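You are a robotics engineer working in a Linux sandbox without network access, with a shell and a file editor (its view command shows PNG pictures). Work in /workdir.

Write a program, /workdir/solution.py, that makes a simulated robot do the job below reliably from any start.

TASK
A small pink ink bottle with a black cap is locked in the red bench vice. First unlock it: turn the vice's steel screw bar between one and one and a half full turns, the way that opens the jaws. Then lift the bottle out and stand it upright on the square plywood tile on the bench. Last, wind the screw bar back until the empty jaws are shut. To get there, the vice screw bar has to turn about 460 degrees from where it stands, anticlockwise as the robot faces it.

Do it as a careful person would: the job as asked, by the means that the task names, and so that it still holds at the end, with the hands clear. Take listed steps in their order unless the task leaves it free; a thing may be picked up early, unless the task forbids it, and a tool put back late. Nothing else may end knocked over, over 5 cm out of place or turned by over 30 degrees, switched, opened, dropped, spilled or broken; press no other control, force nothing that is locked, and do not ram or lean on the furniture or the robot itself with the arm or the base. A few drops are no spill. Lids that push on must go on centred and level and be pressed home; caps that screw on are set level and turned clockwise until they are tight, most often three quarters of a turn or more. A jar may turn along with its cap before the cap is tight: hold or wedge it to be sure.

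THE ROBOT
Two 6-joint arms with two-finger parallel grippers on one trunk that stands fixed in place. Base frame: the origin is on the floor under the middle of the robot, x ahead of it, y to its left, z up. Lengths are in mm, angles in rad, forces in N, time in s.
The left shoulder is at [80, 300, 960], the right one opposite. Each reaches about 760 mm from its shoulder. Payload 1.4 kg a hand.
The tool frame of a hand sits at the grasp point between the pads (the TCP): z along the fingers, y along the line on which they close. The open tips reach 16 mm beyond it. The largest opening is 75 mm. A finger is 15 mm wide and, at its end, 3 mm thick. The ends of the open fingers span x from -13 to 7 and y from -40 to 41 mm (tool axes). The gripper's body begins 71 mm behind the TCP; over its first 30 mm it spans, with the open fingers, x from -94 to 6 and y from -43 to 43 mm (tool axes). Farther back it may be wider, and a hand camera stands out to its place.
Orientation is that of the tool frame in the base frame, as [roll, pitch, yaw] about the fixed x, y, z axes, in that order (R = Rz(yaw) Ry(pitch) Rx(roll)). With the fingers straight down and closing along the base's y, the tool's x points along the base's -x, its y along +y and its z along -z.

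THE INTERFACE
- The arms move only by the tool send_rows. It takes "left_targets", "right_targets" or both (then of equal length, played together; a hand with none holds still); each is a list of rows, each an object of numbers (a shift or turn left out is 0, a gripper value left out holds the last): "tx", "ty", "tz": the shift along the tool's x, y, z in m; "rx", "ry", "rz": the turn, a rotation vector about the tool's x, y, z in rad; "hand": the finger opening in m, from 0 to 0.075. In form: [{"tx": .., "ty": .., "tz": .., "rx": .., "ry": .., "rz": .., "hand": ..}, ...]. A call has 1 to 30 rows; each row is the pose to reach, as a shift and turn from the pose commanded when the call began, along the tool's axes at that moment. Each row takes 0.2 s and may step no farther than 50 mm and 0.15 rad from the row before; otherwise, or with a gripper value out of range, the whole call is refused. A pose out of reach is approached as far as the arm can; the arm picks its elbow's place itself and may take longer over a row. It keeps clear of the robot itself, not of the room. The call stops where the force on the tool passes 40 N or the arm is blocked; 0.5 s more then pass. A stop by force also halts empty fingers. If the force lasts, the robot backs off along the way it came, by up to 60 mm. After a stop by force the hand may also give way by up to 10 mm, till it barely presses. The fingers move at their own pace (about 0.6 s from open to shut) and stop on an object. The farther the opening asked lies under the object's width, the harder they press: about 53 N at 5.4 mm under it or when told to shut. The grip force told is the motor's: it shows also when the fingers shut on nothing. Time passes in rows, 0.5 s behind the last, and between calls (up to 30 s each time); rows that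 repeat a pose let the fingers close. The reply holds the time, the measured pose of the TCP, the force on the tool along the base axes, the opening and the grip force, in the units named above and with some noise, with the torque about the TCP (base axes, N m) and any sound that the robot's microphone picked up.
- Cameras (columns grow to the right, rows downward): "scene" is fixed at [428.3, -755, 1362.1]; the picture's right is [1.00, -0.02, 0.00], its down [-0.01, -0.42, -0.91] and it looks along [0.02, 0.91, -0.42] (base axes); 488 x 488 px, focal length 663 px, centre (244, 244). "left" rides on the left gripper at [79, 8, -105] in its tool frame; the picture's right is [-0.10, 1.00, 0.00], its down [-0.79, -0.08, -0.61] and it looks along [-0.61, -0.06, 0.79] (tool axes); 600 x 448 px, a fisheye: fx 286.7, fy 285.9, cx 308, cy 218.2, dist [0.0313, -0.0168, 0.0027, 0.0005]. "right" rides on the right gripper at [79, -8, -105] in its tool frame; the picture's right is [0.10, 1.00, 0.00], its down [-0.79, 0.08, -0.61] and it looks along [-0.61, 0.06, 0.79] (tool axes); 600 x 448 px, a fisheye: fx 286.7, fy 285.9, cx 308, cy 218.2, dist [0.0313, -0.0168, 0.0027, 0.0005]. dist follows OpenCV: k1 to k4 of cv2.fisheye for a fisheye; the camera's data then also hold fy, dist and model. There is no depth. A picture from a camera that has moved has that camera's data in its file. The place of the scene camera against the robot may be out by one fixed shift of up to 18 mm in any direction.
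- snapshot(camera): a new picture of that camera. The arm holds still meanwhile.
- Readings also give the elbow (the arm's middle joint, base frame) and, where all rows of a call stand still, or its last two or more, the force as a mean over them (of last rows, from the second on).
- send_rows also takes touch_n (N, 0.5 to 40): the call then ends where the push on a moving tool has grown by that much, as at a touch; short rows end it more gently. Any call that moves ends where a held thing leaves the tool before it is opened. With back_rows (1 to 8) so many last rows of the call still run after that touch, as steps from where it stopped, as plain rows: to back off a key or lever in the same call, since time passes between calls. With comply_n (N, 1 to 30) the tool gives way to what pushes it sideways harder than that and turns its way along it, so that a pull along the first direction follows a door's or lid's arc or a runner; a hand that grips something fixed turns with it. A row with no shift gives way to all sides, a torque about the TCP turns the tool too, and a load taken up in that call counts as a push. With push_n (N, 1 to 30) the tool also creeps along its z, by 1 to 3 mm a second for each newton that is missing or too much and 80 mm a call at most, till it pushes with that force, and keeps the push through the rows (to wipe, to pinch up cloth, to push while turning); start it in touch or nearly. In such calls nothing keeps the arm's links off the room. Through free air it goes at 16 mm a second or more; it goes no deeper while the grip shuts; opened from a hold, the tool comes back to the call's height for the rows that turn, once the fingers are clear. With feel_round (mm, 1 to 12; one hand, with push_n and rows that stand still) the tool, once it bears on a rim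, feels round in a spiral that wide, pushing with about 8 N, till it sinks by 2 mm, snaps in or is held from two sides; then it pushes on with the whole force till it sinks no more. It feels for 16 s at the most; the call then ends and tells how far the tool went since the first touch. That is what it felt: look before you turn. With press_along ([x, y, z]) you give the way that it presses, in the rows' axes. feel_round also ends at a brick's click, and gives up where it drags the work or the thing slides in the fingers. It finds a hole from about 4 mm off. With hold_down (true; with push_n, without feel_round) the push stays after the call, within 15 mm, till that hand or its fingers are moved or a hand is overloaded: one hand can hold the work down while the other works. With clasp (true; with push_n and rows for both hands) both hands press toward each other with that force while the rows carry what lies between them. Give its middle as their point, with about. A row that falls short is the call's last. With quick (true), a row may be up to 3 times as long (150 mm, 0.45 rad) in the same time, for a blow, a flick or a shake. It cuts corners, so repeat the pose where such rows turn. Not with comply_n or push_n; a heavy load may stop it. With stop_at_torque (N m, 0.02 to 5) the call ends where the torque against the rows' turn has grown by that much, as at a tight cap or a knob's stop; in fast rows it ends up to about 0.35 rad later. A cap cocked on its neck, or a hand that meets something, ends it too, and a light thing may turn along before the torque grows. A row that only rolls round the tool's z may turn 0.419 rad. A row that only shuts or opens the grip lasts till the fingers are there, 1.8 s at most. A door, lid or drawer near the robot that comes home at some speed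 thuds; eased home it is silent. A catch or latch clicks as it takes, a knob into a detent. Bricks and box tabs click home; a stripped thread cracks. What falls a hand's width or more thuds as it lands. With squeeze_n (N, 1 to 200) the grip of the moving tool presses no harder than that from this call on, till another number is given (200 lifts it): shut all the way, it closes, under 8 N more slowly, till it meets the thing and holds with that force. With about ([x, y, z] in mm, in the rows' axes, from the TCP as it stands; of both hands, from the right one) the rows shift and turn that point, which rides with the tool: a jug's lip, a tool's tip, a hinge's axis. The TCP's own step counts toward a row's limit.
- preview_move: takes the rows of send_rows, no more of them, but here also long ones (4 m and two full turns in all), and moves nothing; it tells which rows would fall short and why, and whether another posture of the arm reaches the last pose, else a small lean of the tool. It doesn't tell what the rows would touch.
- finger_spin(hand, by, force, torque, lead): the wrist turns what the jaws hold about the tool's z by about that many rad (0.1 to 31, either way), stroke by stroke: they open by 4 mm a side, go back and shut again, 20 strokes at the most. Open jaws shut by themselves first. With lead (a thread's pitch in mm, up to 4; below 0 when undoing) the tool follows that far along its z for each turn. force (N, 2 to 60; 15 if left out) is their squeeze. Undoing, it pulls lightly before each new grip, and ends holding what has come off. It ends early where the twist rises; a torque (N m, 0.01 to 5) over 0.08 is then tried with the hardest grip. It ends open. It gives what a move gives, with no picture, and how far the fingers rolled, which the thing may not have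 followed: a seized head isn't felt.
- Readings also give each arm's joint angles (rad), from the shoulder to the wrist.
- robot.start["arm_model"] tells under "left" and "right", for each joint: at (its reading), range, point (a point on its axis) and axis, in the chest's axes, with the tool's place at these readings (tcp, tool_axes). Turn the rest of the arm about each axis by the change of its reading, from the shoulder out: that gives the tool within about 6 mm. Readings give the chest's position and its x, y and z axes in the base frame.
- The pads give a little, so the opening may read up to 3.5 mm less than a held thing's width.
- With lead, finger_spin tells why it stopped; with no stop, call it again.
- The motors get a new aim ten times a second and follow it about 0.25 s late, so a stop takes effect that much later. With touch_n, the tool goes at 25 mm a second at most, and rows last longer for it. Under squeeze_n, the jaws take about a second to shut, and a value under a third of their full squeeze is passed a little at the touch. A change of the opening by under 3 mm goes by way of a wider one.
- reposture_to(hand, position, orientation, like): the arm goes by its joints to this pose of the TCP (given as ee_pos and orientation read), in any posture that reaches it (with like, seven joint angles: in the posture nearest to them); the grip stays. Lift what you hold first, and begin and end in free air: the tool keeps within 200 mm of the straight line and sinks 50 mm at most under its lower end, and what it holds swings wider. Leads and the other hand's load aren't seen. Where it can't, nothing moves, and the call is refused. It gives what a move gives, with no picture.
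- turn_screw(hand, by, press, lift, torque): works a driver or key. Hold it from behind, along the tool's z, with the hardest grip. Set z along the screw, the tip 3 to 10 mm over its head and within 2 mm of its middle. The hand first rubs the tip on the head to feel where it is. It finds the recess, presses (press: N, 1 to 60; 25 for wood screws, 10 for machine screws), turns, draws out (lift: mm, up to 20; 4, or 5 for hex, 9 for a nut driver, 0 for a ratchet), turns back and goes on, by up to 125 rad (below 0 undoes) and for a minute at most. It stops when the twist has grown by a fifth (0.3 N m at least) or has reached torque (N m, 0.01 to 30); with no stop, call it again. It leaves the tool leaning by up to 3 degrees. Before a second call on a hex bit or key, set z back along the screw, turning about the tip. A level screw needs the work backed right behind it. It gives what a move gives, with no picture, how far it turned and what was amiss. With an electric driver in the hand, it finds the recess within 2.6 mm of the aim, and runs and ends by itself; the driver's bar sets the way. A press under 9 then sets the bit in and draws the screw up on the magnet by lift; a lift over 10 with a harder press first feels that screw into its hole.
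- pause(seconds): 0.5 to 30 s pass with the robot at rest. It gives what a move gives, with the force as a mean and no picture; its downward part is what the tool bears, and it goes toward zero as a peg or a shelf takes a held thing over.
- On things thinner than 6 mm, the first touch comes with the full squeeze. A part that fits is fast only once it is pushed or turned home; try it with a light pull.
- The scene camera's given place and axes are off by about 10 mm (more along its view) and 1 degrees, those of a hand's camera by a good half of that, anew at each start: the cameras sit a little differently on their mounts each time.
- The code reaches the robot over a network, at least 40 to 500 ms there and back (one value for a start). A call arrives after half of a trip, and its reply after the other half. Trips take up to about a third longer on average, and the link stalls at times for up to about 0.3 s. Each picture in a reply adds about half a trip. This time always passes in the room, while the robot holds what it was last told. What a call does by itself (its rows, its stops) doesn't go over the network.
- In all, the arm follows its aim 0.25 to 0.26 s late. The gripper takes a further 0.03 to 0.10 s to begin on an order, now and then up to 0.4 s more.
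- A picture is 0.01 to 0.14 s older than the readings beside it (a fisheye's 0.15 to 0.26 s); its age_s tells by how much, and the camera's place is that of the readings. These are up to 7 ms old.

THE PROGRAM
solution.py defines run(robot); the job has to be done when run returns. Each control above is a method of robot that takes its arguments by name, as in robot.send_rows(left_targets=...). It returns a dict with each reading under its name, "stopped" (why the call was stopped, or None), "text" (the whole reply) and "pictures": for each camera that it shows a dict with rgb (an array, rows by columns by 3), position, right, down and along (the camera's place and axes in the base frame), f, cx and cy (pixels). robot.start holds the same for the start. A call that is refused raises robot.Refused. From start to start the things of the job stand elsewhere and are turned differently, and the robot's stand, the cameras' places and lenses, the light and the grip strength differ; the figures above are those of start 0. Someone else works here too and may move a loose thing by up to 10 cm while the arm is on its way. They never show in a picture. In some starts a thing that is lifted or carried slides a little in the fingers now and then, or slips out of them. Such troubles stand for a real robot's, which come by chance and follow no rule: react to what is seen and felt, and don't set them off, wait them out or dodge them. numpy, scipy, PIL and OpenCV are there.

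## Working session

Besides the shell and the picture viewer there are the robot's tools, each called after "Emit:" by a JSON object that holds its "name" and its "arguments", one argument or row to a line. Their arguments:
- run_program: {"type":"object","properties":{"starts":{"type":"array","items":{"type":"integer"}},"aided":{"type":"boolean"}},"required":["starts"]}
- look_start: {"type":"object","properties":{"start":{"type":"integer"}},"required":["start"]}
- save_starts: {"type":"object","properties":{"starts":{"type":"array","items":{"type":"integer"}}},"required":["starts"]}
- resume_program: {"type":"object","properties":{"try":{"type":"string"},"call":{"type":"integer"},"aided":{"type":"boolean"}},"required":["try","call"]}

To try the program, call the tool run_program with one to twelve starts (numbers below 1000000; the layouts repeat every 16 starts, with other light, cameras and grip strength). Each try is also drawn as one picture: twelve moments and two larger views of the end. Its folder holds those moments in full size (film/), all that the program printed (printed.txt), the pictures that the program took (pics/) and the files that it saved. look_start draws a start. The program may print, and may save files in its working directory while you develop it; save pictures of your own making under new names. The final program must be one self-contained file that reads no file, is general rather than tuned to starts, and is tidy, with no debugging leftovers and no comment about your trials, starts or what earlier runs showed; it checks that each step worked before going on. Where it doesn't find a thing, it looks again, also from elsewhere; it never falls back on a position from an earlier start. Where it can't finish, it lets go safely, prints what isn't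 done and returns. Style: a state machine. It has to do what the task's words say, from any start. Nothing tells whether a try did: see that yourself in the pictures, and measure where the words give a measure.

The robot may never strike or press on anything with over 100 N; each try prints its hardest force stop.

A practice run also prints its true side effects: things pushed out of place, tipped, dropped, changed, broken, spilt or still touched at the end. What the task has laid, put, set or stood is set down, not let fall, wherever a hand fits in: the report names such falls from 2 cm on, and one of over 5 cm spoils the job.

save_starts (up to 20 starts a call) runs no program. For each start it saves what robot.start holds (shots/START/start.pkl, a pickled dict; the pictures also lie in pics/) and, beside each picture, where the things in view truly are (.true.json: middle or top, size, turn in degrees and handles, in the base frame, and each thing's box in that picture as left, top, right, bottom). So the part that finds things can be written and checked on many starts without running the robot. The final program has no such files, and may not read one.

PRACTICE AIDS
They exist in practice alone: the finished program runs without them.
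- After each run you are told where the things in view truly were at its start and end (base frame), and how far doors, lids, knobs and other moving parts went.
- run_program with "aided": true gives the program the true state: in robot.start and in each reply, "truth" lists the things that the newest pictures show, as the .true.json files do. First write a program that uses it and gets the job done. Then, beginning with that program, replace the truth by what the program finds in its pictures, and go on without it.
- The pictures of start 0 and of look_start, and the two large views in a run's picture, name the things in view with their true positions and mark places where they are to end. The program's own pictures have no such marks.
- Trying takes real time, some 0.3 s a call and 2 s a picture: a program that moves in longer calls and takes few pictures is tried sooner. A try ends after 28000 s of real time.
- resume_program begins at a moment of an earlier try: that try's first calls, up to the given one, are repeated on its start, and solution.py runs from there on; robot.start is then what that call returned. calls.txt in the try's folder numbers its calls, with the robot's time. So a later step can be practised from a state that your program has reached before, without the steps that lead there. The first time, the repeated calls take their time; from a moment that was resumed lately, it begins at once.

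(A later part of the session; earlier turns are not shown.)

View /workdir/dev/m0.png

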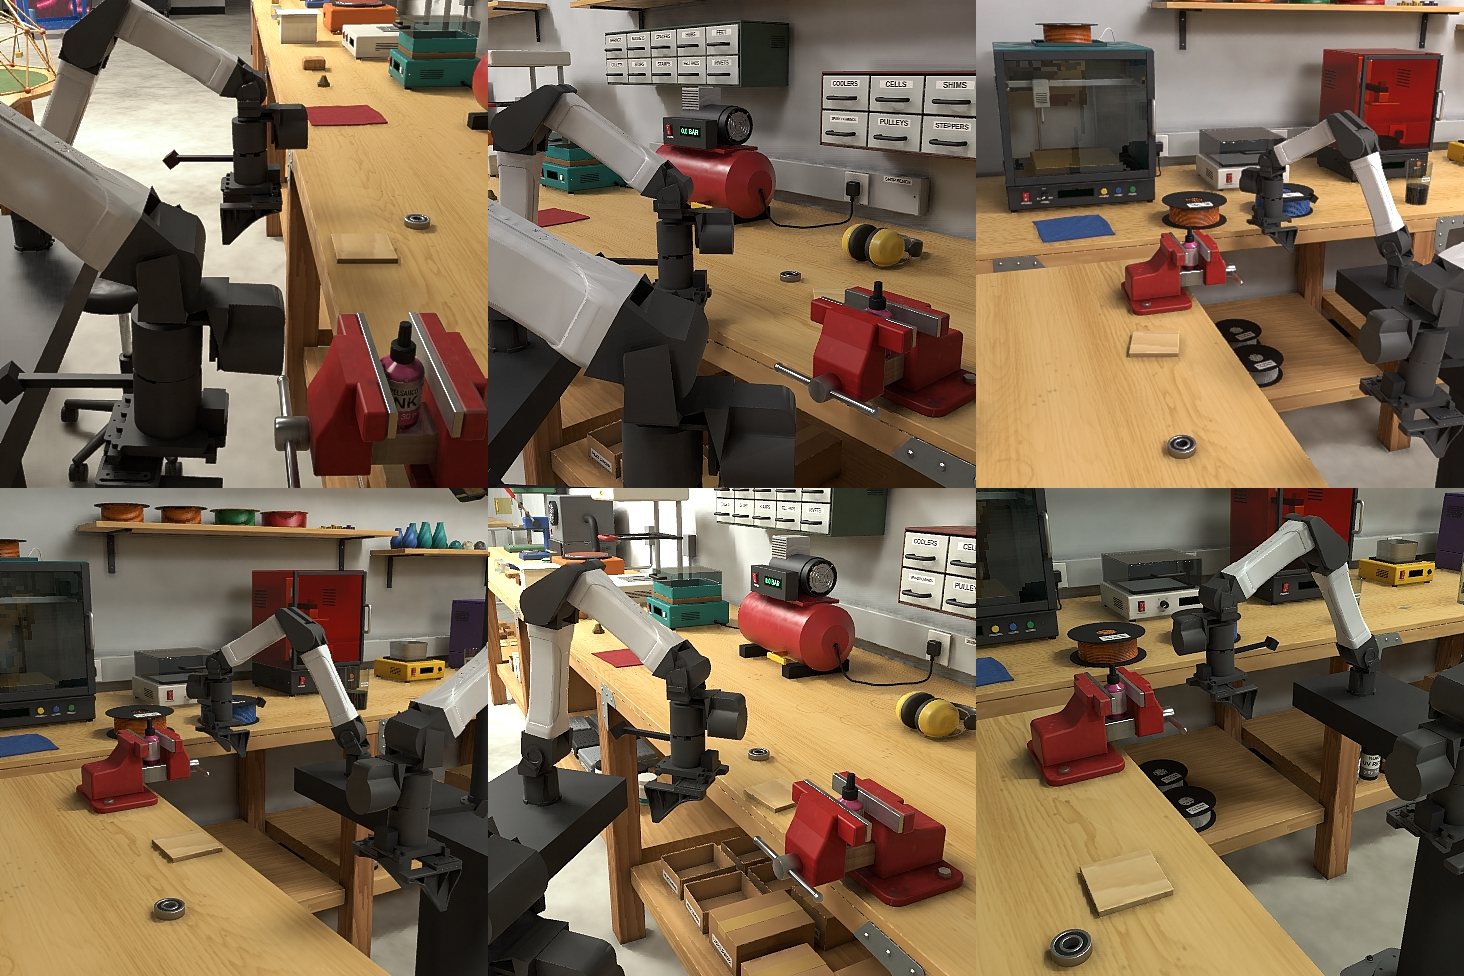

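View /workdir/dev/m6.png

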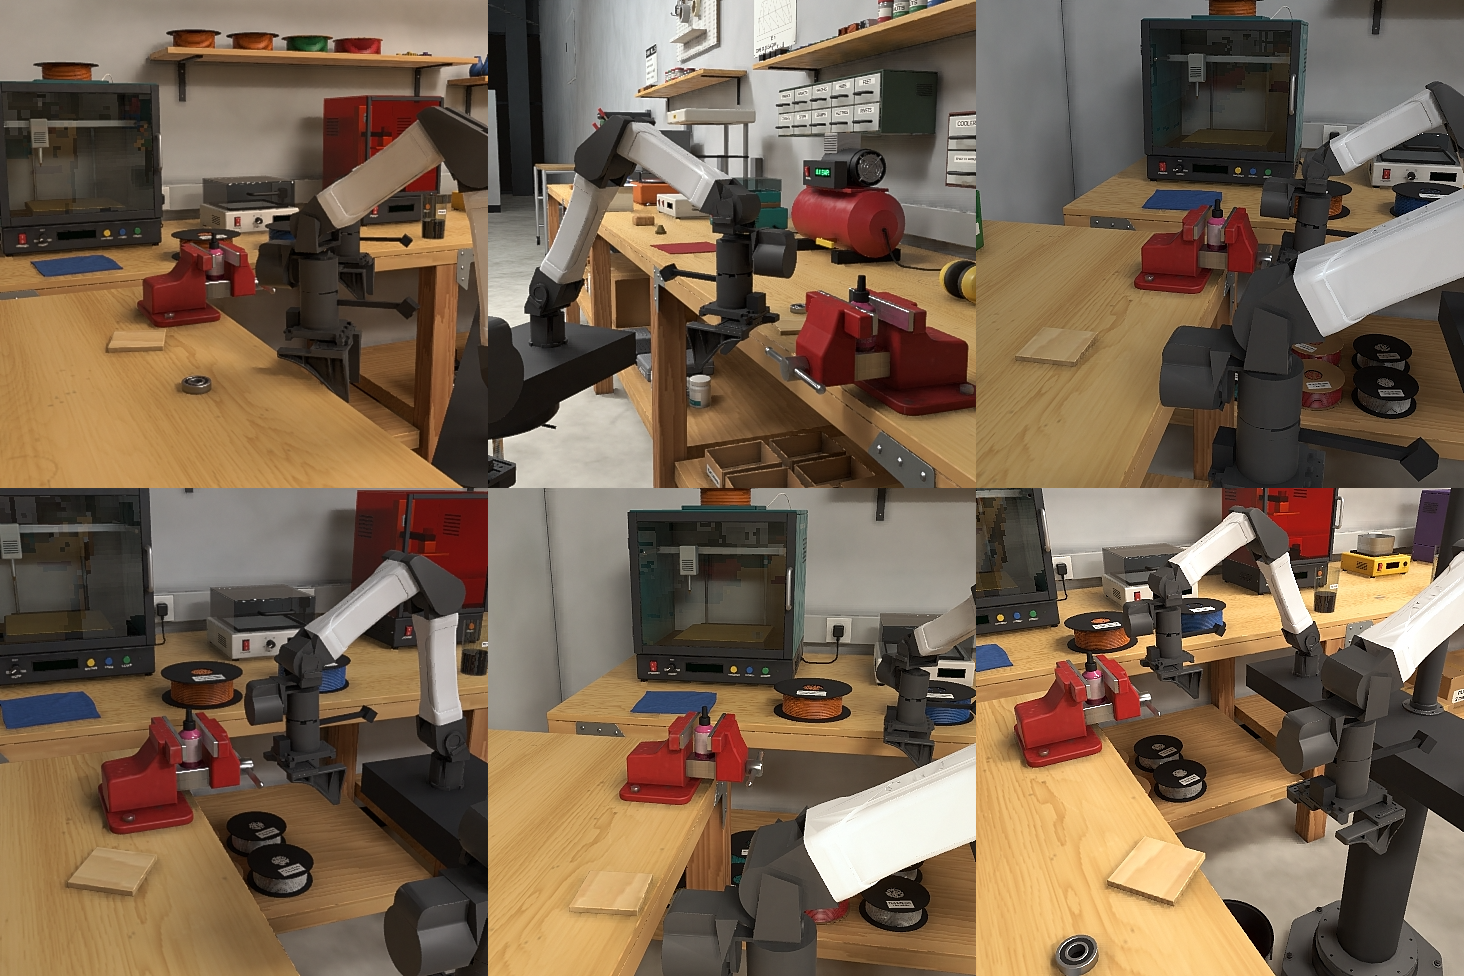

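View /workdir/dev/m12.png

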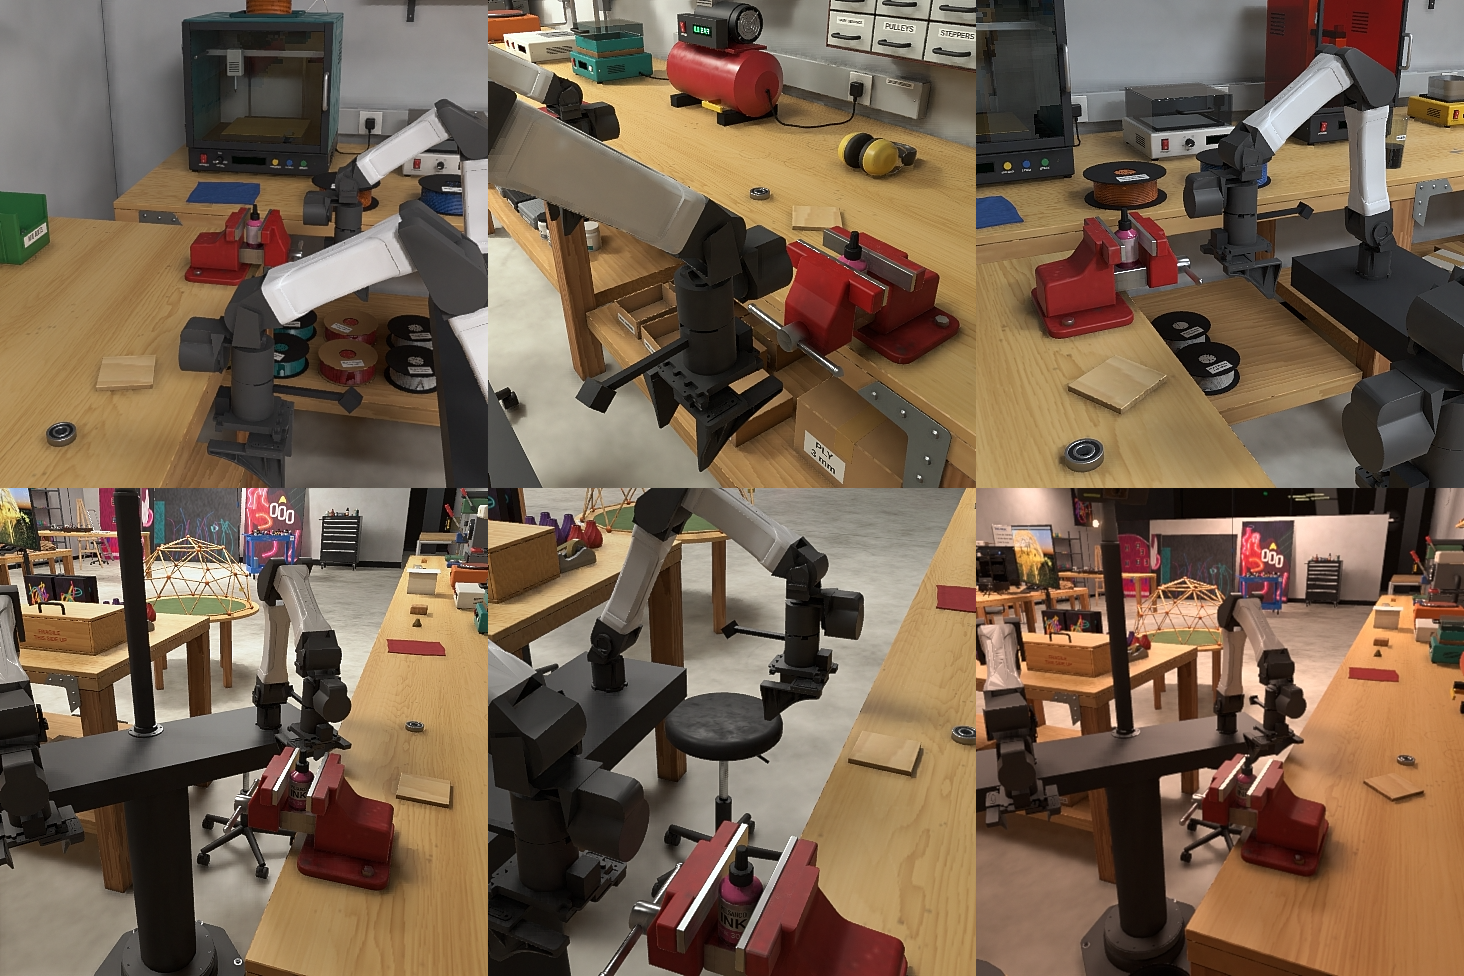

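```bash
cd /workdir; cat > dev/cam.py <<'E'
import numpy as np
from scipy.spatial.transform import Rotation as Rot
def camR(p): return np.array([p['right'],p['down'],p['along']],float).T
def proj_cam(p,X):
    X=np.atleast_2d(X)
    if 'dist' in p:
        r=np.hypot(X[:,0],X[:,1])+1e-12; th=np.arctan2(r,X[:,2]); k=p['dist']
        d=th*(1+k[0]*th**2+k[1]*th**4+k[2]*th**6+k[3]*th**8)
        return np.c_[p['cx']+p['f']*d*X[:,0]/r,p['cy']+p['fy']*d*X[:,1]/r]
    return np.c_[p['cx']+p['f']*X[:,0]/X[:,2],p['cy']+p['f']*X[:,1]/X[:,2]]
def proj(p,P): return proj_cam(p,(np.atleast_2d(P)-np.array(p['position']))@camR(p))
def rpy(o): return Rot.from_euler('xyz',o).as_matrix()
E
cat > dev/z1.py <<'E'
import pickle,cv2,numpy as np
from cam import *
out=[]
for s,h in [(0,'left'),(9,'right'),(14,'right'),(13,'right'),(11,'left'),(4,'left')]:
    d=pickle.load(open(f'../shots/{s}/start.pkl','rb')); p=d['pictures']['scene']
    R=rpy(d[h+'_orientation']); t=np.array(d[h+'_ee_pos'])
    P=np.array([[0,0,0],[0,38,16],[0,-38,16],[79,8 if h=='left' else -8,-105],[-20,0,-70]])@R.T+t
    uv=proj(p,P); dist=np.linalg.norm(t-p['position']); w=int(150*p['f']/dist)
    c=uv[-1]; k=500/(2*w)
    M=np.array([[k,0,250-k*c[0]],[0,k,250-k*c[1]]])
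    im=cv2.warpAffine((255*(p['rgb'][...,::-1]/255.)**0.6).astype(np.uint8),M,(500,500),flags=cv2.INTER_CUBIC)
    for q in uv[:4]: cv2.circle(im,tuple(((q-c)*k+250).astype(int)),3,(0,255,0),-1)
    out.append(im)
cv2.imwrite('z.png',np.vstack([np.hstack(out[:3]),np.hstack(out[3:])]))
E
cd dev; python3 z1.py
```

```text
(no output)
```

View /workdir/dev/z.png

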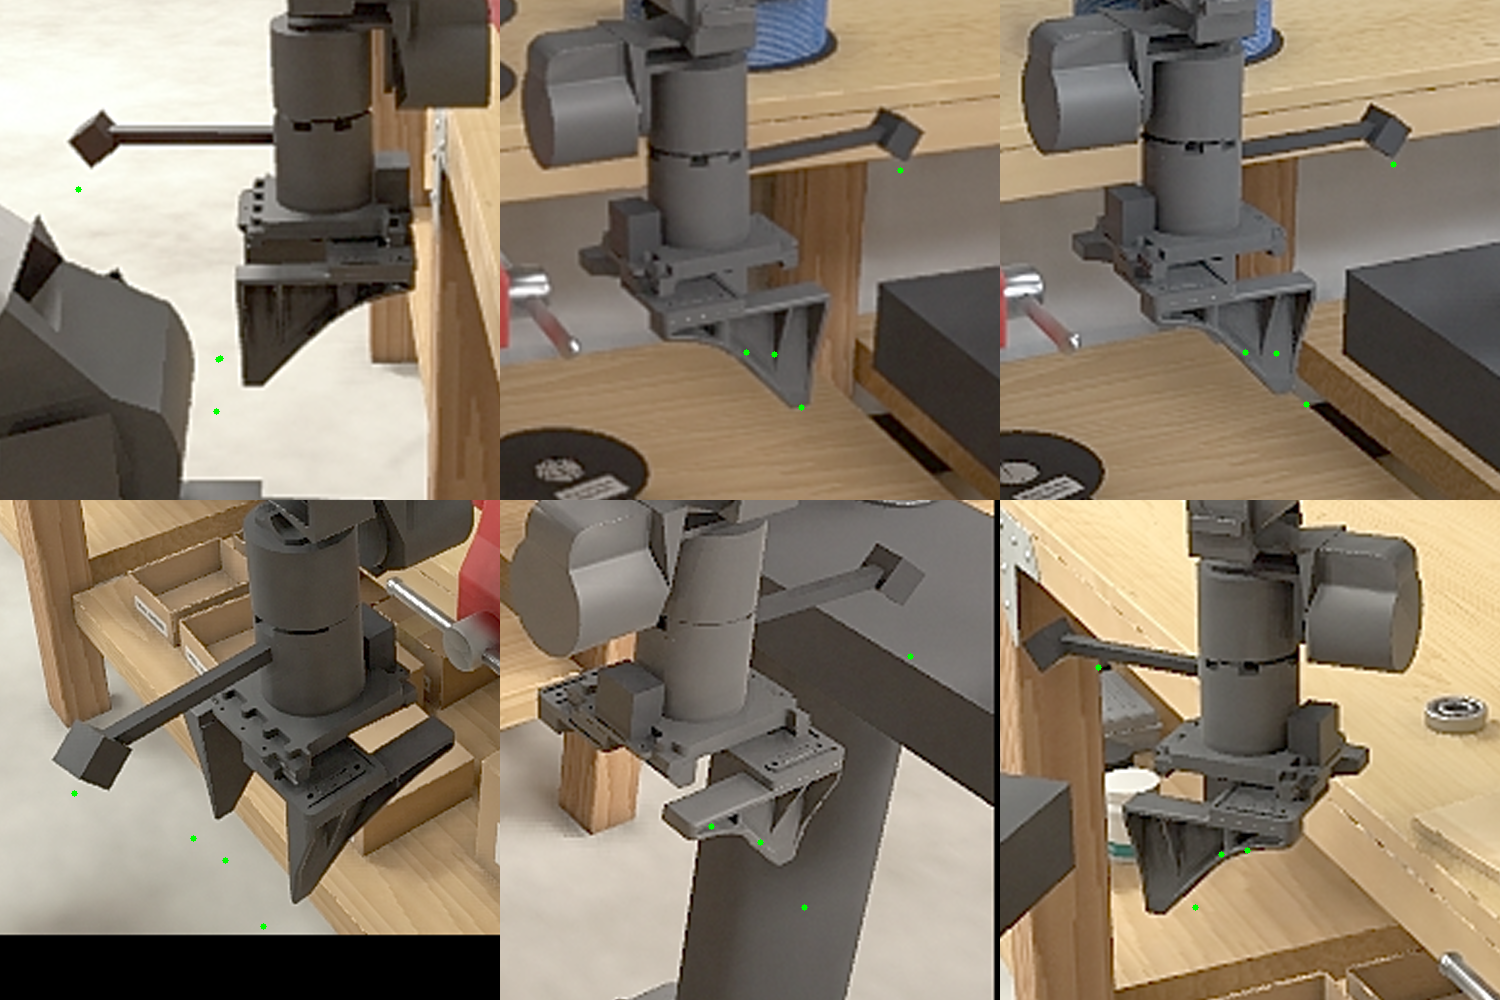

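```bash
cd /workdir; cat > dev/kin.py <<'E'
import numpy as np
from scipy.spatial.transform import Rotation as Rot

def rotvec(v): return Rot.from_rotvec(v).as_matrix()
def rpy(o): return Rot.from_euler('xyz',o).as_matrix()
def tool_axes(yaw,pitch,roll=0.0):
    z=np.array([np.cos(yaw)*np.cos(pitch),np.sin(yaw)*np.cos(pitch),-np.sin(pitch)])
    y=np.array([-np.sin(yaw),np.cos(yaw),0.0])
    return np.c_[np.cross(y,z),y,z]@rotvec([0,0,roll])
J=[0,1,3,4,5,6]
class Kin:
    def __init__(s,start,hand):
        m=start['arm_model'][hand]; c=np.array(start['chest position'])
        s.q0=np.array(m['at'])[J]; s.rng=np.array(m['range'])[J]
        s.pt=np.array(m['point'])[J]+c; s.ax=np.array(m['axis'])[J]; s.ax/=np.linalg.norm(s.ax,axis=1)[:,None]
        s.tcp=np.array(m['tcp'])+c; s.R=Rot.from_matrix(np.array(m['tool_axes']).T).as_matrix()
    def fk(s,q,jac=False):
        R=np.eye(3); t=np.zeros(3); A=[];P=[]
        for i in range(6):
            A.append(R@s.ax[i]); P.append(R@s.pt[i]+t)
            Ri=rotvec(s.ax[i]*(q[i]-s.q0[i])); t=t+R@(s.pt[i]-Ri@s.pt[i]); R=R@Ri
        p=R@s.tcp+t; R=R@s.R
        if jac:
            A=np.array(A); return p,R,np.vstack([np.cross(A,p-np.array(P)).T,A.T])
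        return p,R
    def ik(s,p,R,q=None):
        q=s.q0.copy() if q is None else q.copy(); W=np.array([1,1,1,300,300,300.])
        for it in range(100):
            pp,RR,Jm=s.fk(q,True)
            e=np.r_[p-pp,Rot.from_matrix(R@RR.T).as_rotvec()]*W
            if np.linalg.norm(e)<0.05: break
            Jw=Jm*W[:,None]; d=np.linalg.solve(Jw.T@Jw+100*np.eye(6),Jw.T@e)
            d*=min(1,0.3/np.abs(d).max()); q=np.clip(q+d,s.rng[:,0],s.rng[:,1]); q[2]=max(q[2],0.26)
        return q,np.linalg.norm(e)
E
cat > dev/probe_head.py <<'E'
import pickle,time
LOG=[]
def call(robot,name,show=False,**k):
    r=getattr(robot,name)(**k); LOG.append((name,k,r))
    if show: print(name,'->',r['text'] if isinstance(r,dict) else r,'\nkeys',list(r.keys()),list(r.get('pictures',{}).keys()))
    return r
class Arm:
    def __init__(s,robot,h):
        s.r=robot;s.h=h;s.k=Kin(robot.start,h);s.p=np.array(robot.start[h+'_ee_pos']);s.R=rpy(robot.start[h+'_orientation'])
    def rep(s,r,tag=''):
        s.mp=np.array(r[s.h+'_ee_pos']);s.mR=rpy(r[s.h+'_orientation'])
        print(tag,'t',r['time_s'],'cmd',s.p.round(1),'err',(s.mp-s.p).round(1),np.degrees(Rot.from_matrix(s.mR@s.R.T).as_rotvec()).round(1),'F',r[s.h+'_contact_force'],'gap',r[s.h+'_finger_gap'],r['stopped'])
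    def repo(s,p,R,show=False):
        s.p=np.array(p,float);s.R=R
        r=call(s.r,'reposture_to',show,hand=s.h,position=list(map(float,p)),orientation=list(Rot.from_matrix(R).as_euler('xyz')));s.rep(r,'repo');return r
    def rows(s,poses,hand=None):
        rows=[]
        for p,R in poses:
            t=s.R.T@(p-s.p)/1000;v=Rot.from_matrix(s.R.T@R).as_rotvec()
            row=dict(zip(['tx','ty','tz','rx','ry','rz'],map(float,np.r_[t,v])))
            if hand is not None: row['hand']=hand/1000
            rows.append(row)
        return rows
    def path(s,poses,hand=None,show=False,**k):
        for i in range(0,len(poses),30):
            ch=poses[i:i+30]
            r=call(s.r,'send_rows',show,**{s.h+'_targets':s.rows(ch,hand)},**k);s.p,s.R=ch[-1];s.rep(r,'path')
            if r['stopped']: break
        return r
    def go(s,p,R=None,hand=None,step=30,hold=0,**k):
        p=np.array(p,float);R=s.R if R is None else R
        v=Rot.from_matrix(s.R.T@R).as_rotvec();n=int(max(np.linalg.norm(p-s.p)/step,np.linalg.norm(v)/0.1))+1
        return s.path([(s.p+(p-s.p)*i/n,s.R@rotvec(v*i/n)) for i in range(1,n+1)]+[(p,R)]*hold,hand,**k)
    def snap(s,c=None,show=False): return call(s.r,'snapshot',show,camera=c or s.h)
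def run(robot):
    LOG.append(('start',{},robot.start))
    try: main(robot)
    finally: pickle.dump(LOG,open('log.pkl','wb'))
D=np.radians
E
cat > dev/p1.py <<'E'
def main(robot):
    a=Arm(robot,'right')
    print(robot.start.get('truth'))
    a.go(a.p+[0,0,120],show=True)
    a.go([380,-300,1130],tool_axes(0,D(65)))
    a.snap(show=True)
    a.repo([380,-300,1130],tool_axes(0,D(65)),show=True)
    a.snap()
    call(robot,'preview_move',True,right_targets=a.rows([(np.array([x,-300,994.]),tool_axes(0,D(15))) for x in [700,760,780,790,800,810,820,900]]))
    a.go([400,-300,1020],tool_axes(0,D(35)),hand=0); a.snap()
    a.go([410,-300,946],tool_axes(0,D(35))); a.snap(); a.snap('scene')
    a.go([410,-300,946],hand=75,hold=4); a.snap()
    a.go([400,-300,1100],tool_axes(0,D(40)))
    a.go([500,-300,1110],tool_axes(0,D(45))); a.snap()
    a.go([540,-300,1200],tool_axes(0,D(45))); a.snap()
    a.go([480,-100,1150],tool_axes(D(25),D(45))); a.snap()
    a.go([460,-150,1100],tool_axes(D(-30),D(40))); a.snap()
    a.go([460,-450,1100],tool_axes(D(30),D(40))); a.snap()
    b=Arm(robot,'left')
    b.go(b.p+[0,0,150])
    b.go([500,100,1130],tool_axes(D(-25),D(45))); b.snap()
    b.go([560,-100,1080],tool_axes(D(-70),D(25))); b.snap(); b.snap('scene')
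E
cat dev/kin.py dev/probe_head.py dev/p1.py > solution.py
```

```text
(no output)
```

Emit:
{"name": "run_program", "arguments": {
  "starts": [0],
  "aided": true
}}

```text
start 0: the program ran to its end; ended at 37 s after 30 calls; force stops 0; side effects: none; picture: runs/003_start0/film.png
truly, at the start (base frame, mm): vice screw bar middle [462.0, -300.0, 946.0], turned to 2340.0 degrees (shut 0.0, open 200.0); settled ink bottle middle [553.0, -300.0, 1010.0], turned 0.0 degrees; plywood tile middle [609.0, 163.0, 904.0], turned 88.0 degrees; vice jaw middle [537.0, -300.0, 970.0], slid to 39.0 (shut 0.0, open 80.0); new ball bearing middle [716.0, 259.0, 906.0], turned -90.0 degrees
truly, at the end (base frame, mm): vice screw bar middle [462.0, -300.0, 946.0], turned to 2340.0 degrees (shut 0.0, open 200.0); settled ink bottle middle [553.0, -300.0, 1010.0], turned 0.0 degrees; plywood tile middle [609.0, 163.0, 904.0], turned 88.0 degrees; vice jaw middle [537.0, -300.0, 970.0], slid to 39.0 (shut 0.0, open 80.0); new filament spool middle [390.0, -826.0, 932.0], turned -180.0 degrees; new ball bearing middle [716.0, 259.0, 906.0], turned -90.0 degrees
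truly, parts that move: vice screw bar turns from 0 (shut) to 200 (open) degrees: 2340 at the start, 2340 to 2340 on the way, 2340 at the end; vice jaw slides from 0 (shut) to 80 (open) mm: 39 at the start, 39 to 39 on the way, 39 at the end
 1.564, -0.005]
left_elbow: [200.4, 298.8, 1196.4]
right_ee_pos: [381.0, -300.8, 1129.6]
right_orientation: [-3.138, 0.436, 3.14]
right_contact_force: [0.4, 0.1, -0.6]
right_moment: [0.04, -0.04, 0.04]
right_finger_gap: 74.9
right_grip_force: 0.1
right_joint angles: [0.0, 0.122, 0.0, 1.08, 1.503, 1.574, 0.0]
right_elbow: [110.2, -300.0, 1223.2]
chest position: [-0.0, 0.1, 960.1]
chest axes: [[1.0, 0.0, 0.0], [0.0, 1.0, 0.0], [0.0, 0.0, 1.0]] 
keys ['stopped', 'text', 'time_s', 'left_ee_pos', 'left_orientation', 'left_contact_force', 'left_moment', 'left_finger_gap', 'left_grip_force', 'left_joint angles', 'left_elbow', 'right_ee_pos', 'right_orientation', 'right_contact_force', 'right_moment', 'right_finger_gap', 'right_grip_force', 'right_joint angles', 'right_elbow', 'chest position', 'chest axes', 'truth', 'pictures'] []
repo t 4.8 cmd [ 380. -300. 1130.] err [ 1.  -0.8 -0.4] [-0.2  0.  -0.2] F [0.4, 0.1, -0.6] gap 74.9 None
preview_move -> right hand would fall short: row 6, 7, 8 (row 6: the arm is stretched; short by 12.0 mm and 0.0 rad; no clear posture reaches the last pose from here) 
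keys ['stopped', 'text', 'right hand would fall short', 'truth', 'pictures'] []
path t 7.5 cmd [ 400. -300. 1020.] err [ 0.6 -0.8 -0.6] [-0.1  0.2 -0.2] F [1.1, 1.5, 0.9] gap 0.0 None
path t 9.3 cmd [ 410. -300.  946.] err [ 0.5 -0.6  4. ] [-0.1 -0.5 -0. ] F [1.6, 0.5, 2.3] gap 0.0 None
path t 12.3 cmd [ 410. -300.  946.] err [ 1.1 -0.8  3.3] [-0.1 -0.4 -0.1] F [-2.0, -0.2, 1.6] gap 75.0 None
path t 14.9 cmd [ 400. -300. 1100.] err [-0.3 -1.  -0.7] [-0.1 -0.1 -0. ] F [-2.0, 0.5, -4.8] gap 75.0 None
path t 16.5 cmd [ 500. -300. 1110.] err [-0.1 -0.1  2. ] [-0.1 -0.4  0. ] F [-3.6, -1.7, -3.0] gap 75.0 None
path t 18.2 cmd [ 540. -300. 1200.] err [-12.    0.4 -21.3] [-0.1 -1.4  0. ] F [-4.1, 0.7, -2.9] gap 75.0 None
path t 21.0 cmd [ 480. -100. 1150.] err [-10.7  -1.6 -27.2] [ 0.  -0.2 -0.3] F [7.5, 3.5, 7.0] gap 75.0 None
path t 24.2 cmd [ 460. -150. 1100.] err [-13.5  -1.4 -29.5] [ 0.1  0.2 -0. ] F [-3.1, -4.5, -4.1] gap 75.0 None
path t 27.6 cmd [ 460. -450. 1100.] err [-13.4   1.4 -29.2] [-0.3 -0.1 -0.4] F [-4.2, 4.5, -3.1] gap 75.0 None
path t 29.9 cmd [ 396.9  297.7 1035.2] err [ -0.4  -0.6 -26.5] [-0.  -0.1  0. ] F [-2.0, 0.1, -1.4] gap 75.0 None
path t 32.6 cmd [ 500.  100. 1130.] err [ -3.    1.3 -30.8] [0.1 0.8 0.1] F [-5.0, 2.0, -4.7] gap 75.0 None
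path t 35.6 cmd [ 560. -100. 1080.] err [  2.1   3.2 -21. ] [-0.2 -0.6  0.6] F [-12.0, 7.7, -4.5] gap 75.0 None
```

```bash
cd /workdir; ls -R runs/003_start0 | head -70 | tr '\n' ' '; cat runs/003_start0/calls.txt | cut -c1-200 | head; grep -E "^(path|repo|keys|send_rows|snapshot|reposture)" runs/003_start0/printed.txt | cut -c1-250 | head -12; python3 - <<'E'
import pickle
L=pickle.load(open('runs/003_start0/log.pkl','rb'))
for i,(n,k,r) in enumerate(L):
    extra={k:v for k,v in r.items() if not k.startswith(('left_','right_','chest')) and k not in('text','truth','pictures')}
    print(i,n,extra,list(r['pictures']))
print(L[1][2]['text'][:300])
E
```

```text
runs/003_start0: calls.txt film film.png log.pkl pics printed.txt solution.py  runs/003_start0/film: 00_0s.png 01_5s.png 02_5s.png 03_10s.png 04_16s.png 05_24s.png 06_24s.png 07_30s.png 08_36s.png 09_36s.png 10_36s.png 11_37s.png  runs/003_start0/pics: 000_left.json 000_left.png 000_right.json 000_right.png 000_scene.json 000_scene.png 003_right.json 003_right.png 005_right.json 005_right.png 009_right.json 009_right.png 011_right.json 011_right.png 012_scene.json 012_scene.png 014_right.json 014_right.png 018_right.json 018_right.png 020_right.json 020_right.png 022_right.json 022_right.png 025_right.json 025_right.png 027_right.json 027_right.png 031_left.json 031_left.png 034_left.json 034_left.png 035_scene.json 035_scene.png 1 1.7 s send_rows
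2 3.5 s send_rows
3 3.7 s snapshot
4 4.8 s reposture_to
5 5.1 s snapshot
6 5.5 s preview_move
7 7.5 s send_rows
8 7.8 s snapshot
9 9.3 s send_rows
10 9.6 s snapshot
send_rows -> time_s: 1.7
keys ['stopped', 'text', 'time_s', 'left_ee_pos', 'left_orientation', 'left_contact_force', 'left_moment', 'left_finger_gap', 'left_grip_force', 'left_joint angles', 'left_elbow', 'right_ee_pos', 'right_orientation', 'right_contact_force', 'right_mom
path t 1.7 cmd [ 307.9 -302.7 1005. ] err [-1.9  0.5 -4.8] [ 0.   0.9 -0. ] F [-2.5, -0.4, -4.0] gap 74.9 None
path t 3.5 cmd [ 380. -300. 1130.] err [ 1.5 -1.  -0.6] [-0.2  0.  -0.2] F [-4.9, -0.6, -5.7] gap 74.9 None
snapshot -> taken 
keys ['stopped', 'text', 'taken', 'truth', 'pictures'] ['right']
reposture_to -> time_s: 4.8
keys ['stopped', 'text', 'time_s', 'left_ee_pos', 'left_orientation', 'left_contact_force', 'left_moment', 'left_finger_gap', 'left_grip_force', 'left_joint angles', 'left_elbow', 'right_ee_pos', 'right_orientation', 'right_contact_force', 'right_mom
repo t 4.8 cmd [ 380. -300. 1130.] err [ 1.  -0.8 -0.4] [-0.2  0.  -0.2] F [0.4, 0.1, -0.6] gap 74.9 None
keys ['stopped', 'text', 'right hand would fall short', 'truth', 'pictures'] []
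path t 7.5 cmd [ 400. -300. 1020.] err [ 0.6 -0.8 -0.6] [-0.1  0.2 -0.2] F [1.1, 1.5, 0.9] gap 0.0 None
path t 9.3 cmd [ 410. -300.  946.] err [ 0.5 -0.6  4. ] [-0.1 -0.5 -0. ] F [1.6, 0.5, 2.3] gap 0.0 None
0 start {'stopped': None, 'time_s': 0.0, 'arm_model': {'left': {'at': [0.00454, 0.46565, 0.0, 1.627, 1.0479, 1.56382, -0.00471], 'range': [[-2.58309, 3.01942], [-1.53589, 2.05949], [0.0, 0.0], [0.03491, 3.05433], [-1.53589, 1.53589], [0.03491, 3.10669], [-2.05949, 2.05949]], 'point': [[60.0, 300.0, -40.9], [80.0, 299.9, 0.0], [80.0, 299.9, 0.0], [198.5, 299.4, 235.9], [440.8, 298.3, 165.8], [480.4, 298.1, 91.8], [440.9, 298.1, 56.5]], 'axis': [[0.0, 0.0, -1.0], [0.0045, 1.0, 0.0], [0.0, 0.0, 0.0], [0.0045, 1.0, 0.0], [0.0045, 1.0, 0.0], [1.0, -0.0045, 0.001], [-0.0009, 0.0069, 1.0]], 'slides': [False, False, False, False, False, False, False], 'tcp': [397.1, 297.6, -74.6], 'tool_axes': [[-1.0, 0.0092, -0.001], [0.0092, 0.9999, -0.0069], [0.0009, -0.0069, -1.0]]}, 'right': {'at': [-0.00559, 0.13683, 0.0, 2.06385, 0.93061, 1.57708, -0.00384], 'range': [[-2.58309, 3.01942], [-1.53589, 2.05949], [0.0, 0.0], [0.03491, 3.05433], [-1.53589, 1.53589], [0.03491, 3.10669], [-2.05949, 2.05949]], 'point': [[60.0, -300.0, -40.9], [80.0, -300.1, 0.0], [80.0, -300.1, 0.0], [116.0, -300.3, 261.5], [349.3, -301.6, 165.7], [389.6, -301.9, 92.1], [350.4, -301.9, 56.4]], 'axis': [[0.0, 0.0, 1.0], [0.0056, 1.0, 0.0], [0.0, 0.0, 0.0], [0.0056, 1.0, 0.0], [0.0056, 1.0, 0.0], [-0.9999, 0.0056, -0.0102], [0.0101, -0.0063, -0.9999]], 'slides': [False, False, False, False, False, False, False], 'tcp': [307.8, -302.6, -75.0], 'tool_axes': [[-0.9999, 0.0018, -0.0101], [0.0018, 1.0, -0.0062], [0.0101, -0.0063, -0.9999]]}}} ['scene', 'right', 'left']
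1 send_rows {'stopped': None, 'time_s': 1.7, "right joints allow a turn about the tool's z of": [2.094, -2.094]} []
2 send_rows {'stopped': None, 'time_s': 3.5, "right joints allow a turn about the tool's z of": [2.094, -2.094]} []
3 snapshot {'stopped': None, 'taken': ''} ['right']
4 reposture_to {'stopped': None, 'time_s': 4.8} []
5 snapshot {'stopped': None, 'taken': ''} ['right']
6 preview_move {'stopped': None, 'right hand would fall short': 'row 6, 7, 8 (row 6: the arm is stretched; short by 12.0 mm and 0.0 rad; no clear posture reaches the last pose from here)'} []
7 send_rows {'stopped': None, 'time_s': 7.5, "right joints allow a turn about the tool's z of": [2.094, -2.094]} []
8 snapshot {'stopped': None, 'taken': ''} ['right']
9 send_rows {'stopped': None, 'time_s': 9.3, "right joints allow a turn about the tool's z of": [2.094, -2.094]} []
10 snapshot {'stopped': None, 'taken': ''} ['right']
11 snapshot {'stopped': None, 'taken': ''} ['scene']
12 send_rows {'stopped': None, 'time_s': 12.3, "right joints allow a turn about the tool's z of": [2.094, -2.094]} []
13 snapshot {'stopped': None, 'taken': ''} ['right']
14 send_rows {'stopped': None, 'time_s': 14.9, "right joints allow a turn about the tool's z of": [2.094, -2.094]} []
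15 send_rows {'stopped': None, 'time_s': 16.5, "right joints allow a turn about the tool's z of": [2.094, -2.094]} []
16 snapshot {'stopped': None, 'taken': ''} ['right']
17 send_rows {'stopped': None, 'time_s': 18.2, 'right hand out of reach, approached as far as the arm can': "row 3 (row 3: the arm can't take that pose from this posture; short by 6.0 mm and 0.0 rad)", "right joints allow a turn about the tool's z of": [2.094, -2.094]} []
18 snapshot {'stopped': None, 'taken': ''} ['right']
19 send_rows {'stopped': None, 'time_s': 21.0, "right joints allow a turn about the tool's z of": [2.094, -2.094]} []
20 snapshot {'stopped': None, 'taken': ''} ['right']
21 send_rows {'stopped': None, 'time_s': 24.2, "right joints allow a turn about the tool's z of": [1.047, -3.142]} []
22 snapshot {'stopped': None, 'taken': ''} ['right']
23 send_rows {'stopped': None, 'time_s': 27.6, "right joints allow a turn about the tool's z of": [3.142, -1.047]} []
24 snapshot {'stopped': None, 'taken': ''} ['right']
25 send_rows {'stopped': None, 'time_s': 29.9, 'left hand out of reach, approached as far as the arm can': 'row 6 (row 6: joint 4 at its end (1 is at the shoulder); short by 27.0 mm and 0.0 rad)', "left joints allow a turn about the tool's z of": [2.094, -2.094]} []
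26 send_rows {'stopped': None, 'time_s': 32.6, "left joints allow a turn about the tool's z of": [2.094, -2.094]} []
27 snapshot {'stopped': None, 'taken': ''} ['left']
28 send_rows {'stopped': None, 'time_s': 35.6, "left joints allow a turn about the tool's z of": [1.745, -0.349]} []
29 snapshot {'stopped': None, 'taken': ''} ['left']
30 snapshot {'stopped': None, 'taken': ''} ['scene']
time_s: 1.7
left_ee_pos: [396.9, 297.4, 885.2]
left_orientation: [-3.134, 0.002, 3.131]
left_contact_force: [0.1, 0.1, 0.2]
left_moment: [0.04, 0.0, 0.02]
left_finger_gap: 75.0
left_grip_force: 0.0
left_joint angles: [0.005, 0.466, 0.0, 1.627, 1.047, 1.564, -0.005]
left_elbow: [200.4, 298.8, 1196.4]
```

View /workdir/runs/003_start0/film.png

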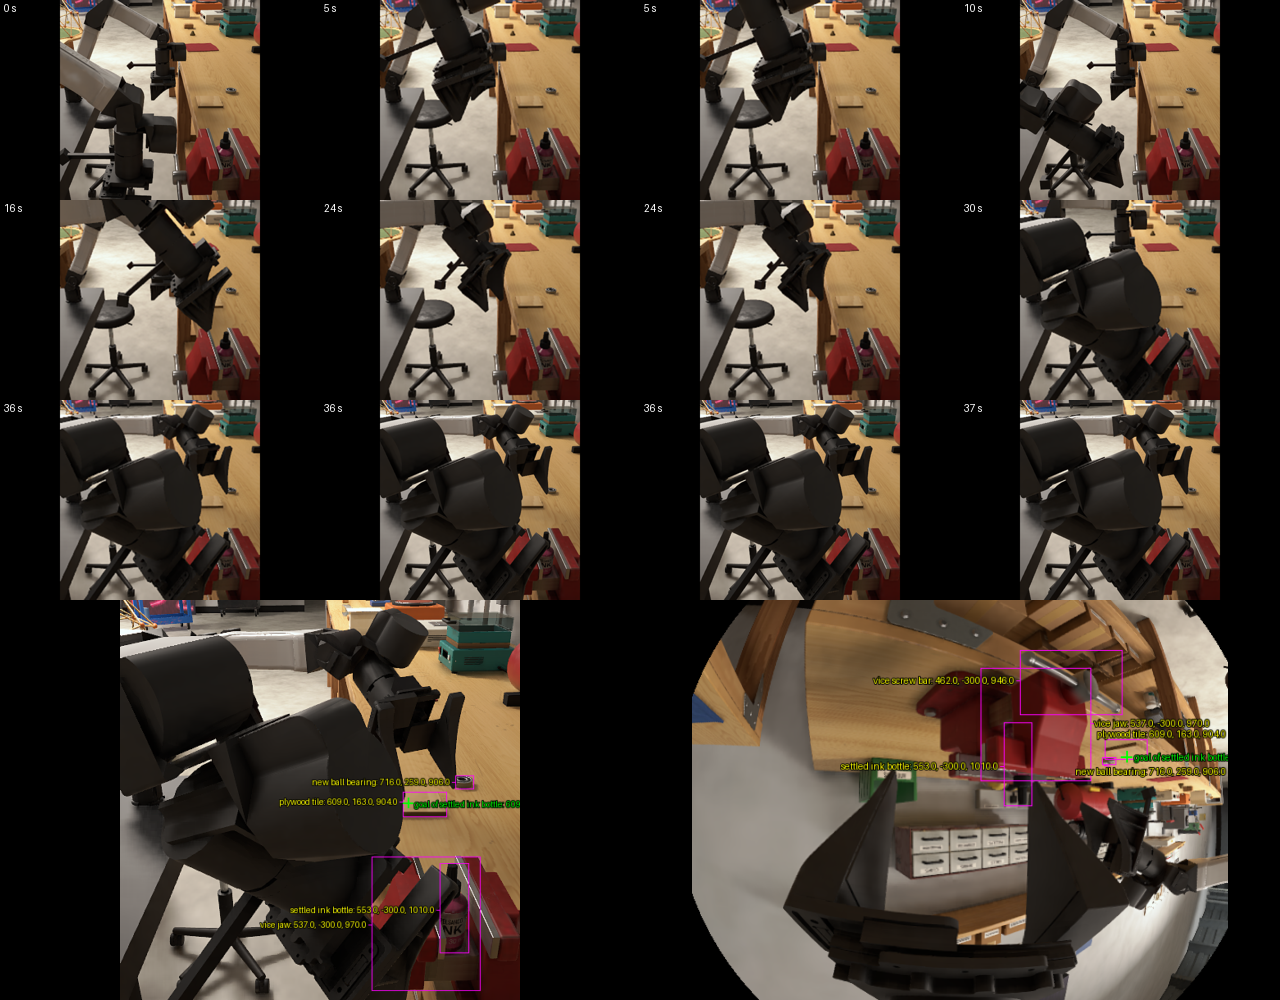

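```bash
cd /workdir/dev; cat > sheet.py <<'E'
import pickle,sys,cv2,numpy as np
def pics(run):
    L=pickle.load(open(f'/workdir/runs/{run}/log.pkl','rb'))
    return [(i,c,p) for i,(n,k,r) in enumerate(L) if n=='snapshot' for c,p in r['pictures'].items()]
def grid(ims,cols):
    h=max(i.shape[0] for i in ims);w=max(i.shape[1] for i in ims)
    G=np.zeros((h*((len(ims)-1)//cols+1),w*cols,3),np.uint8)
    for k,i in enumerate(ims): G[h*(k//cols):h*(k//cols)+i.shape[0],w*(k%cols):w*(k%cols)+i.shape[1]]=i
    return G
if __name__=='__main__':
    ims=[]
    sel=list(map(int,sys.argv[2:]))
    for i,c,p in pics(sys.argv[1]):
        if c=='scene' or (sel and i not in sel): continue
        im=p['rgb'][::-1,::-1,::-1].copy(); cv2.putText(im,f'{i}{c[0]}',(5,25),0,0.8,(0,255,0),2); ims.append(im)
    cv2.imwrite('z.png',grid(ims,3))
E
python3 sheet.py 003_start0 5 8 10 13 16 18 20 22 29
```

```text
(no output)
```

View /workdir/dev/z.png

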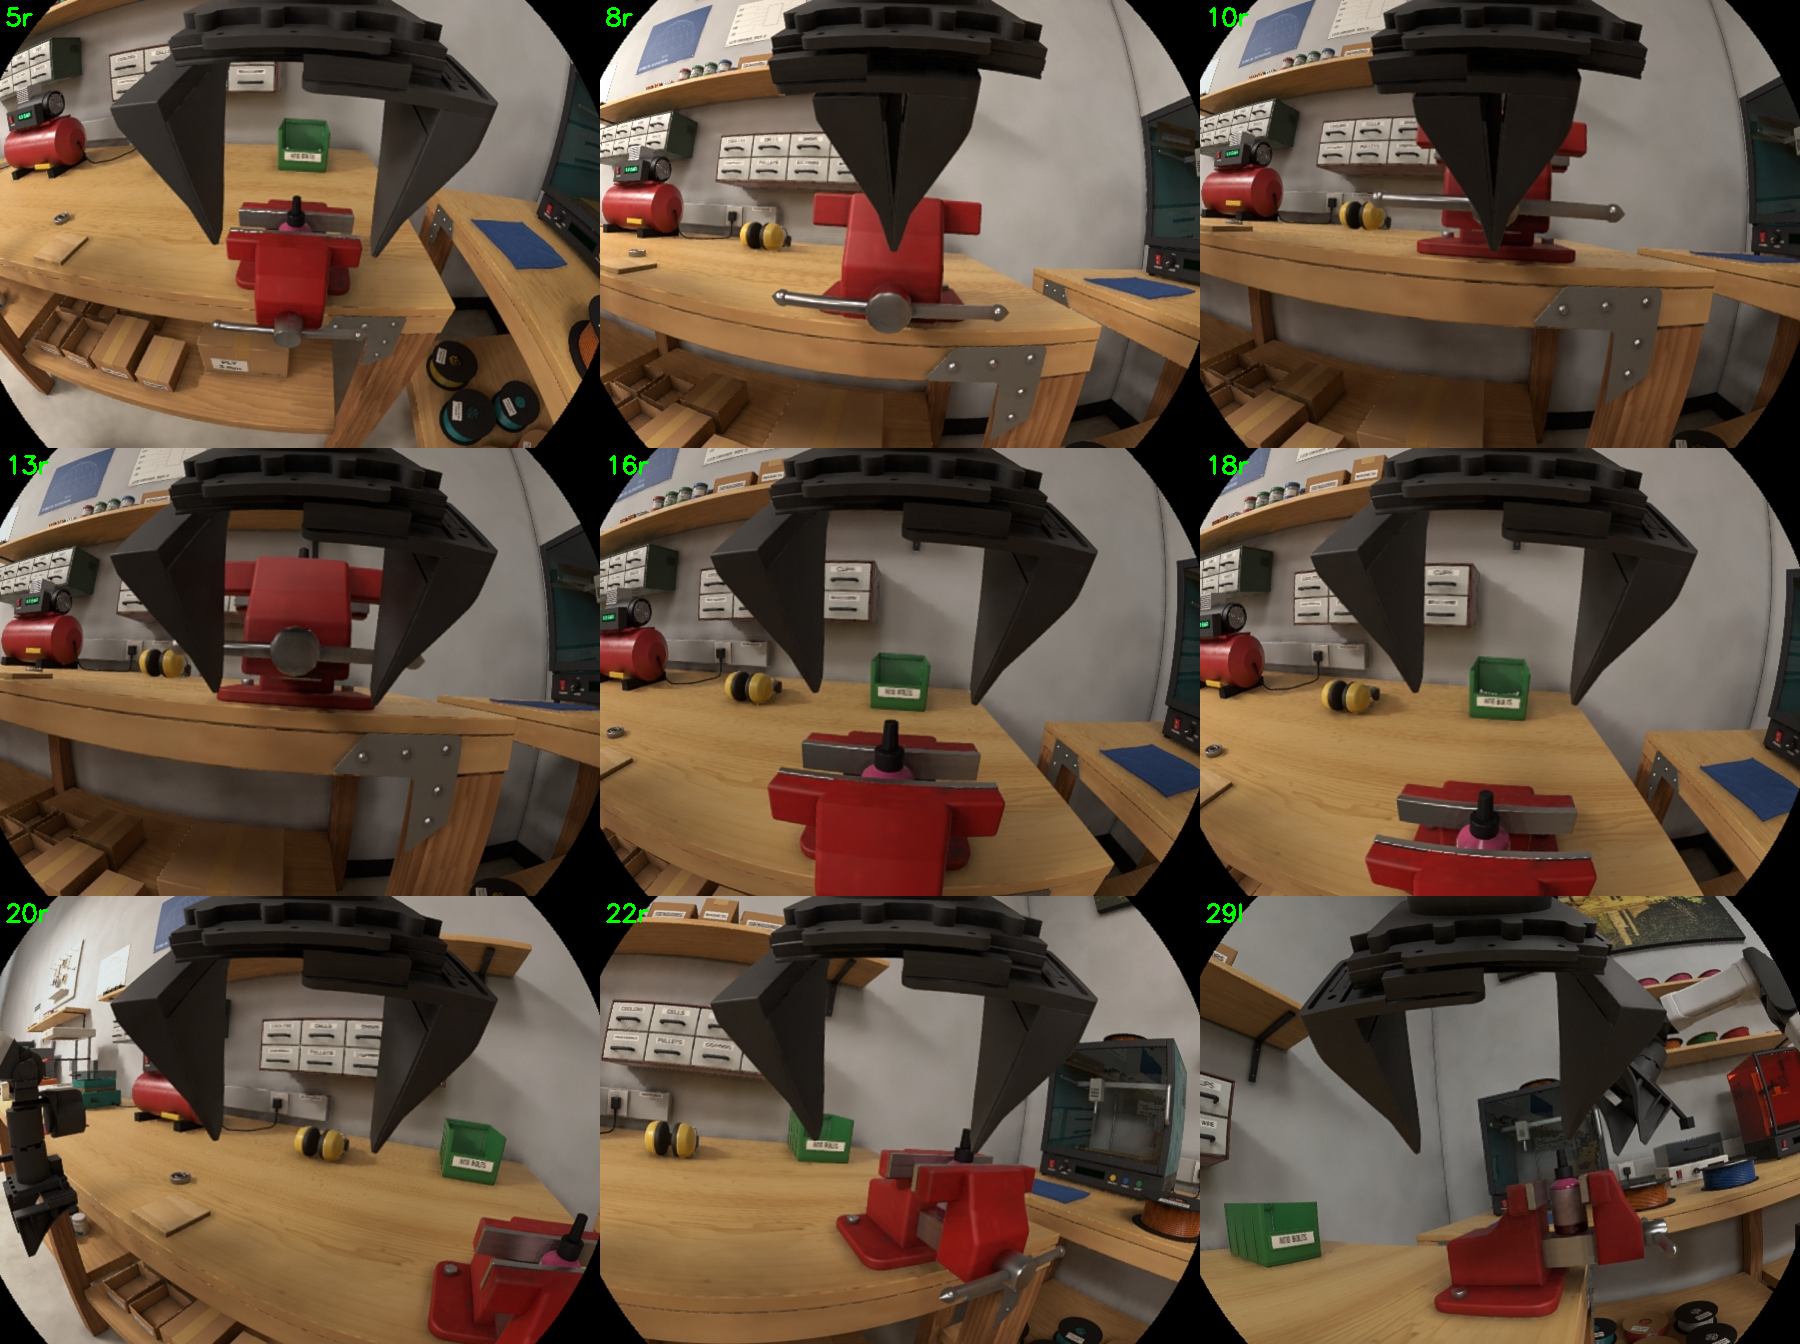

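```bash
cd /workdir/dev; cat > zoom.py <<'E'
import cv2,numpy as np,pickle
from sheet import pics,grid
def zoom(p,x0,y0,w,h,k,g=0.75,ticks=True):
    im=p['rgb'][...,::-1]
    if 'dist' in p: im=im[::-1,::-1]
    im=(255*(im/255.)**g).astype(np.uint8)
    M=np.array([[k,0,-k*x0],[0,k,-k*y0]],float)
    o=cv2.warpAffine(im,M,(int(w*k),int(h*k)),flags=cv2.INTER_CUBIC)
    if ticks:
      for x in range((x0//20+1)*20,x0+w,20):
        cv2.line(o,(int((x-x0)*k),0),(int((x-x0)*k),8),(0,255,0)); cv2.putText(o,str(x),(int((x-x0)*k)-12,20),0,0.4,(0,255,0))
      for y in range((y0//20+1)*20,y0+h,20):
        cv2.line(o,(0,int((y-y0)*k)),(8,int((y-y0)*k)),(0,255,0)); cv2.putText(o,str(y),(10,int((y-y0)*k)+4),0,0.4,(0,255,0))
    return o
def shot(s): return pickle.load(open(f'/workdir/shots/{s}/start.pkl','rb'))['pictures']['scene']
if __name__=='__main__':
    P={i:p for i,c,p in pics('003_start0')}
    cv2.imwrite('z.png',grid([zoom(P[29],225,240,266,190,3),zoom(P[22],220,220,266,190,3),zoom(shot(7),262,262,226,160,3.54),zoom(shot(16),110,300,266,188,3)],2))
E
python3 zoom.py
```

```text
(no output)
```

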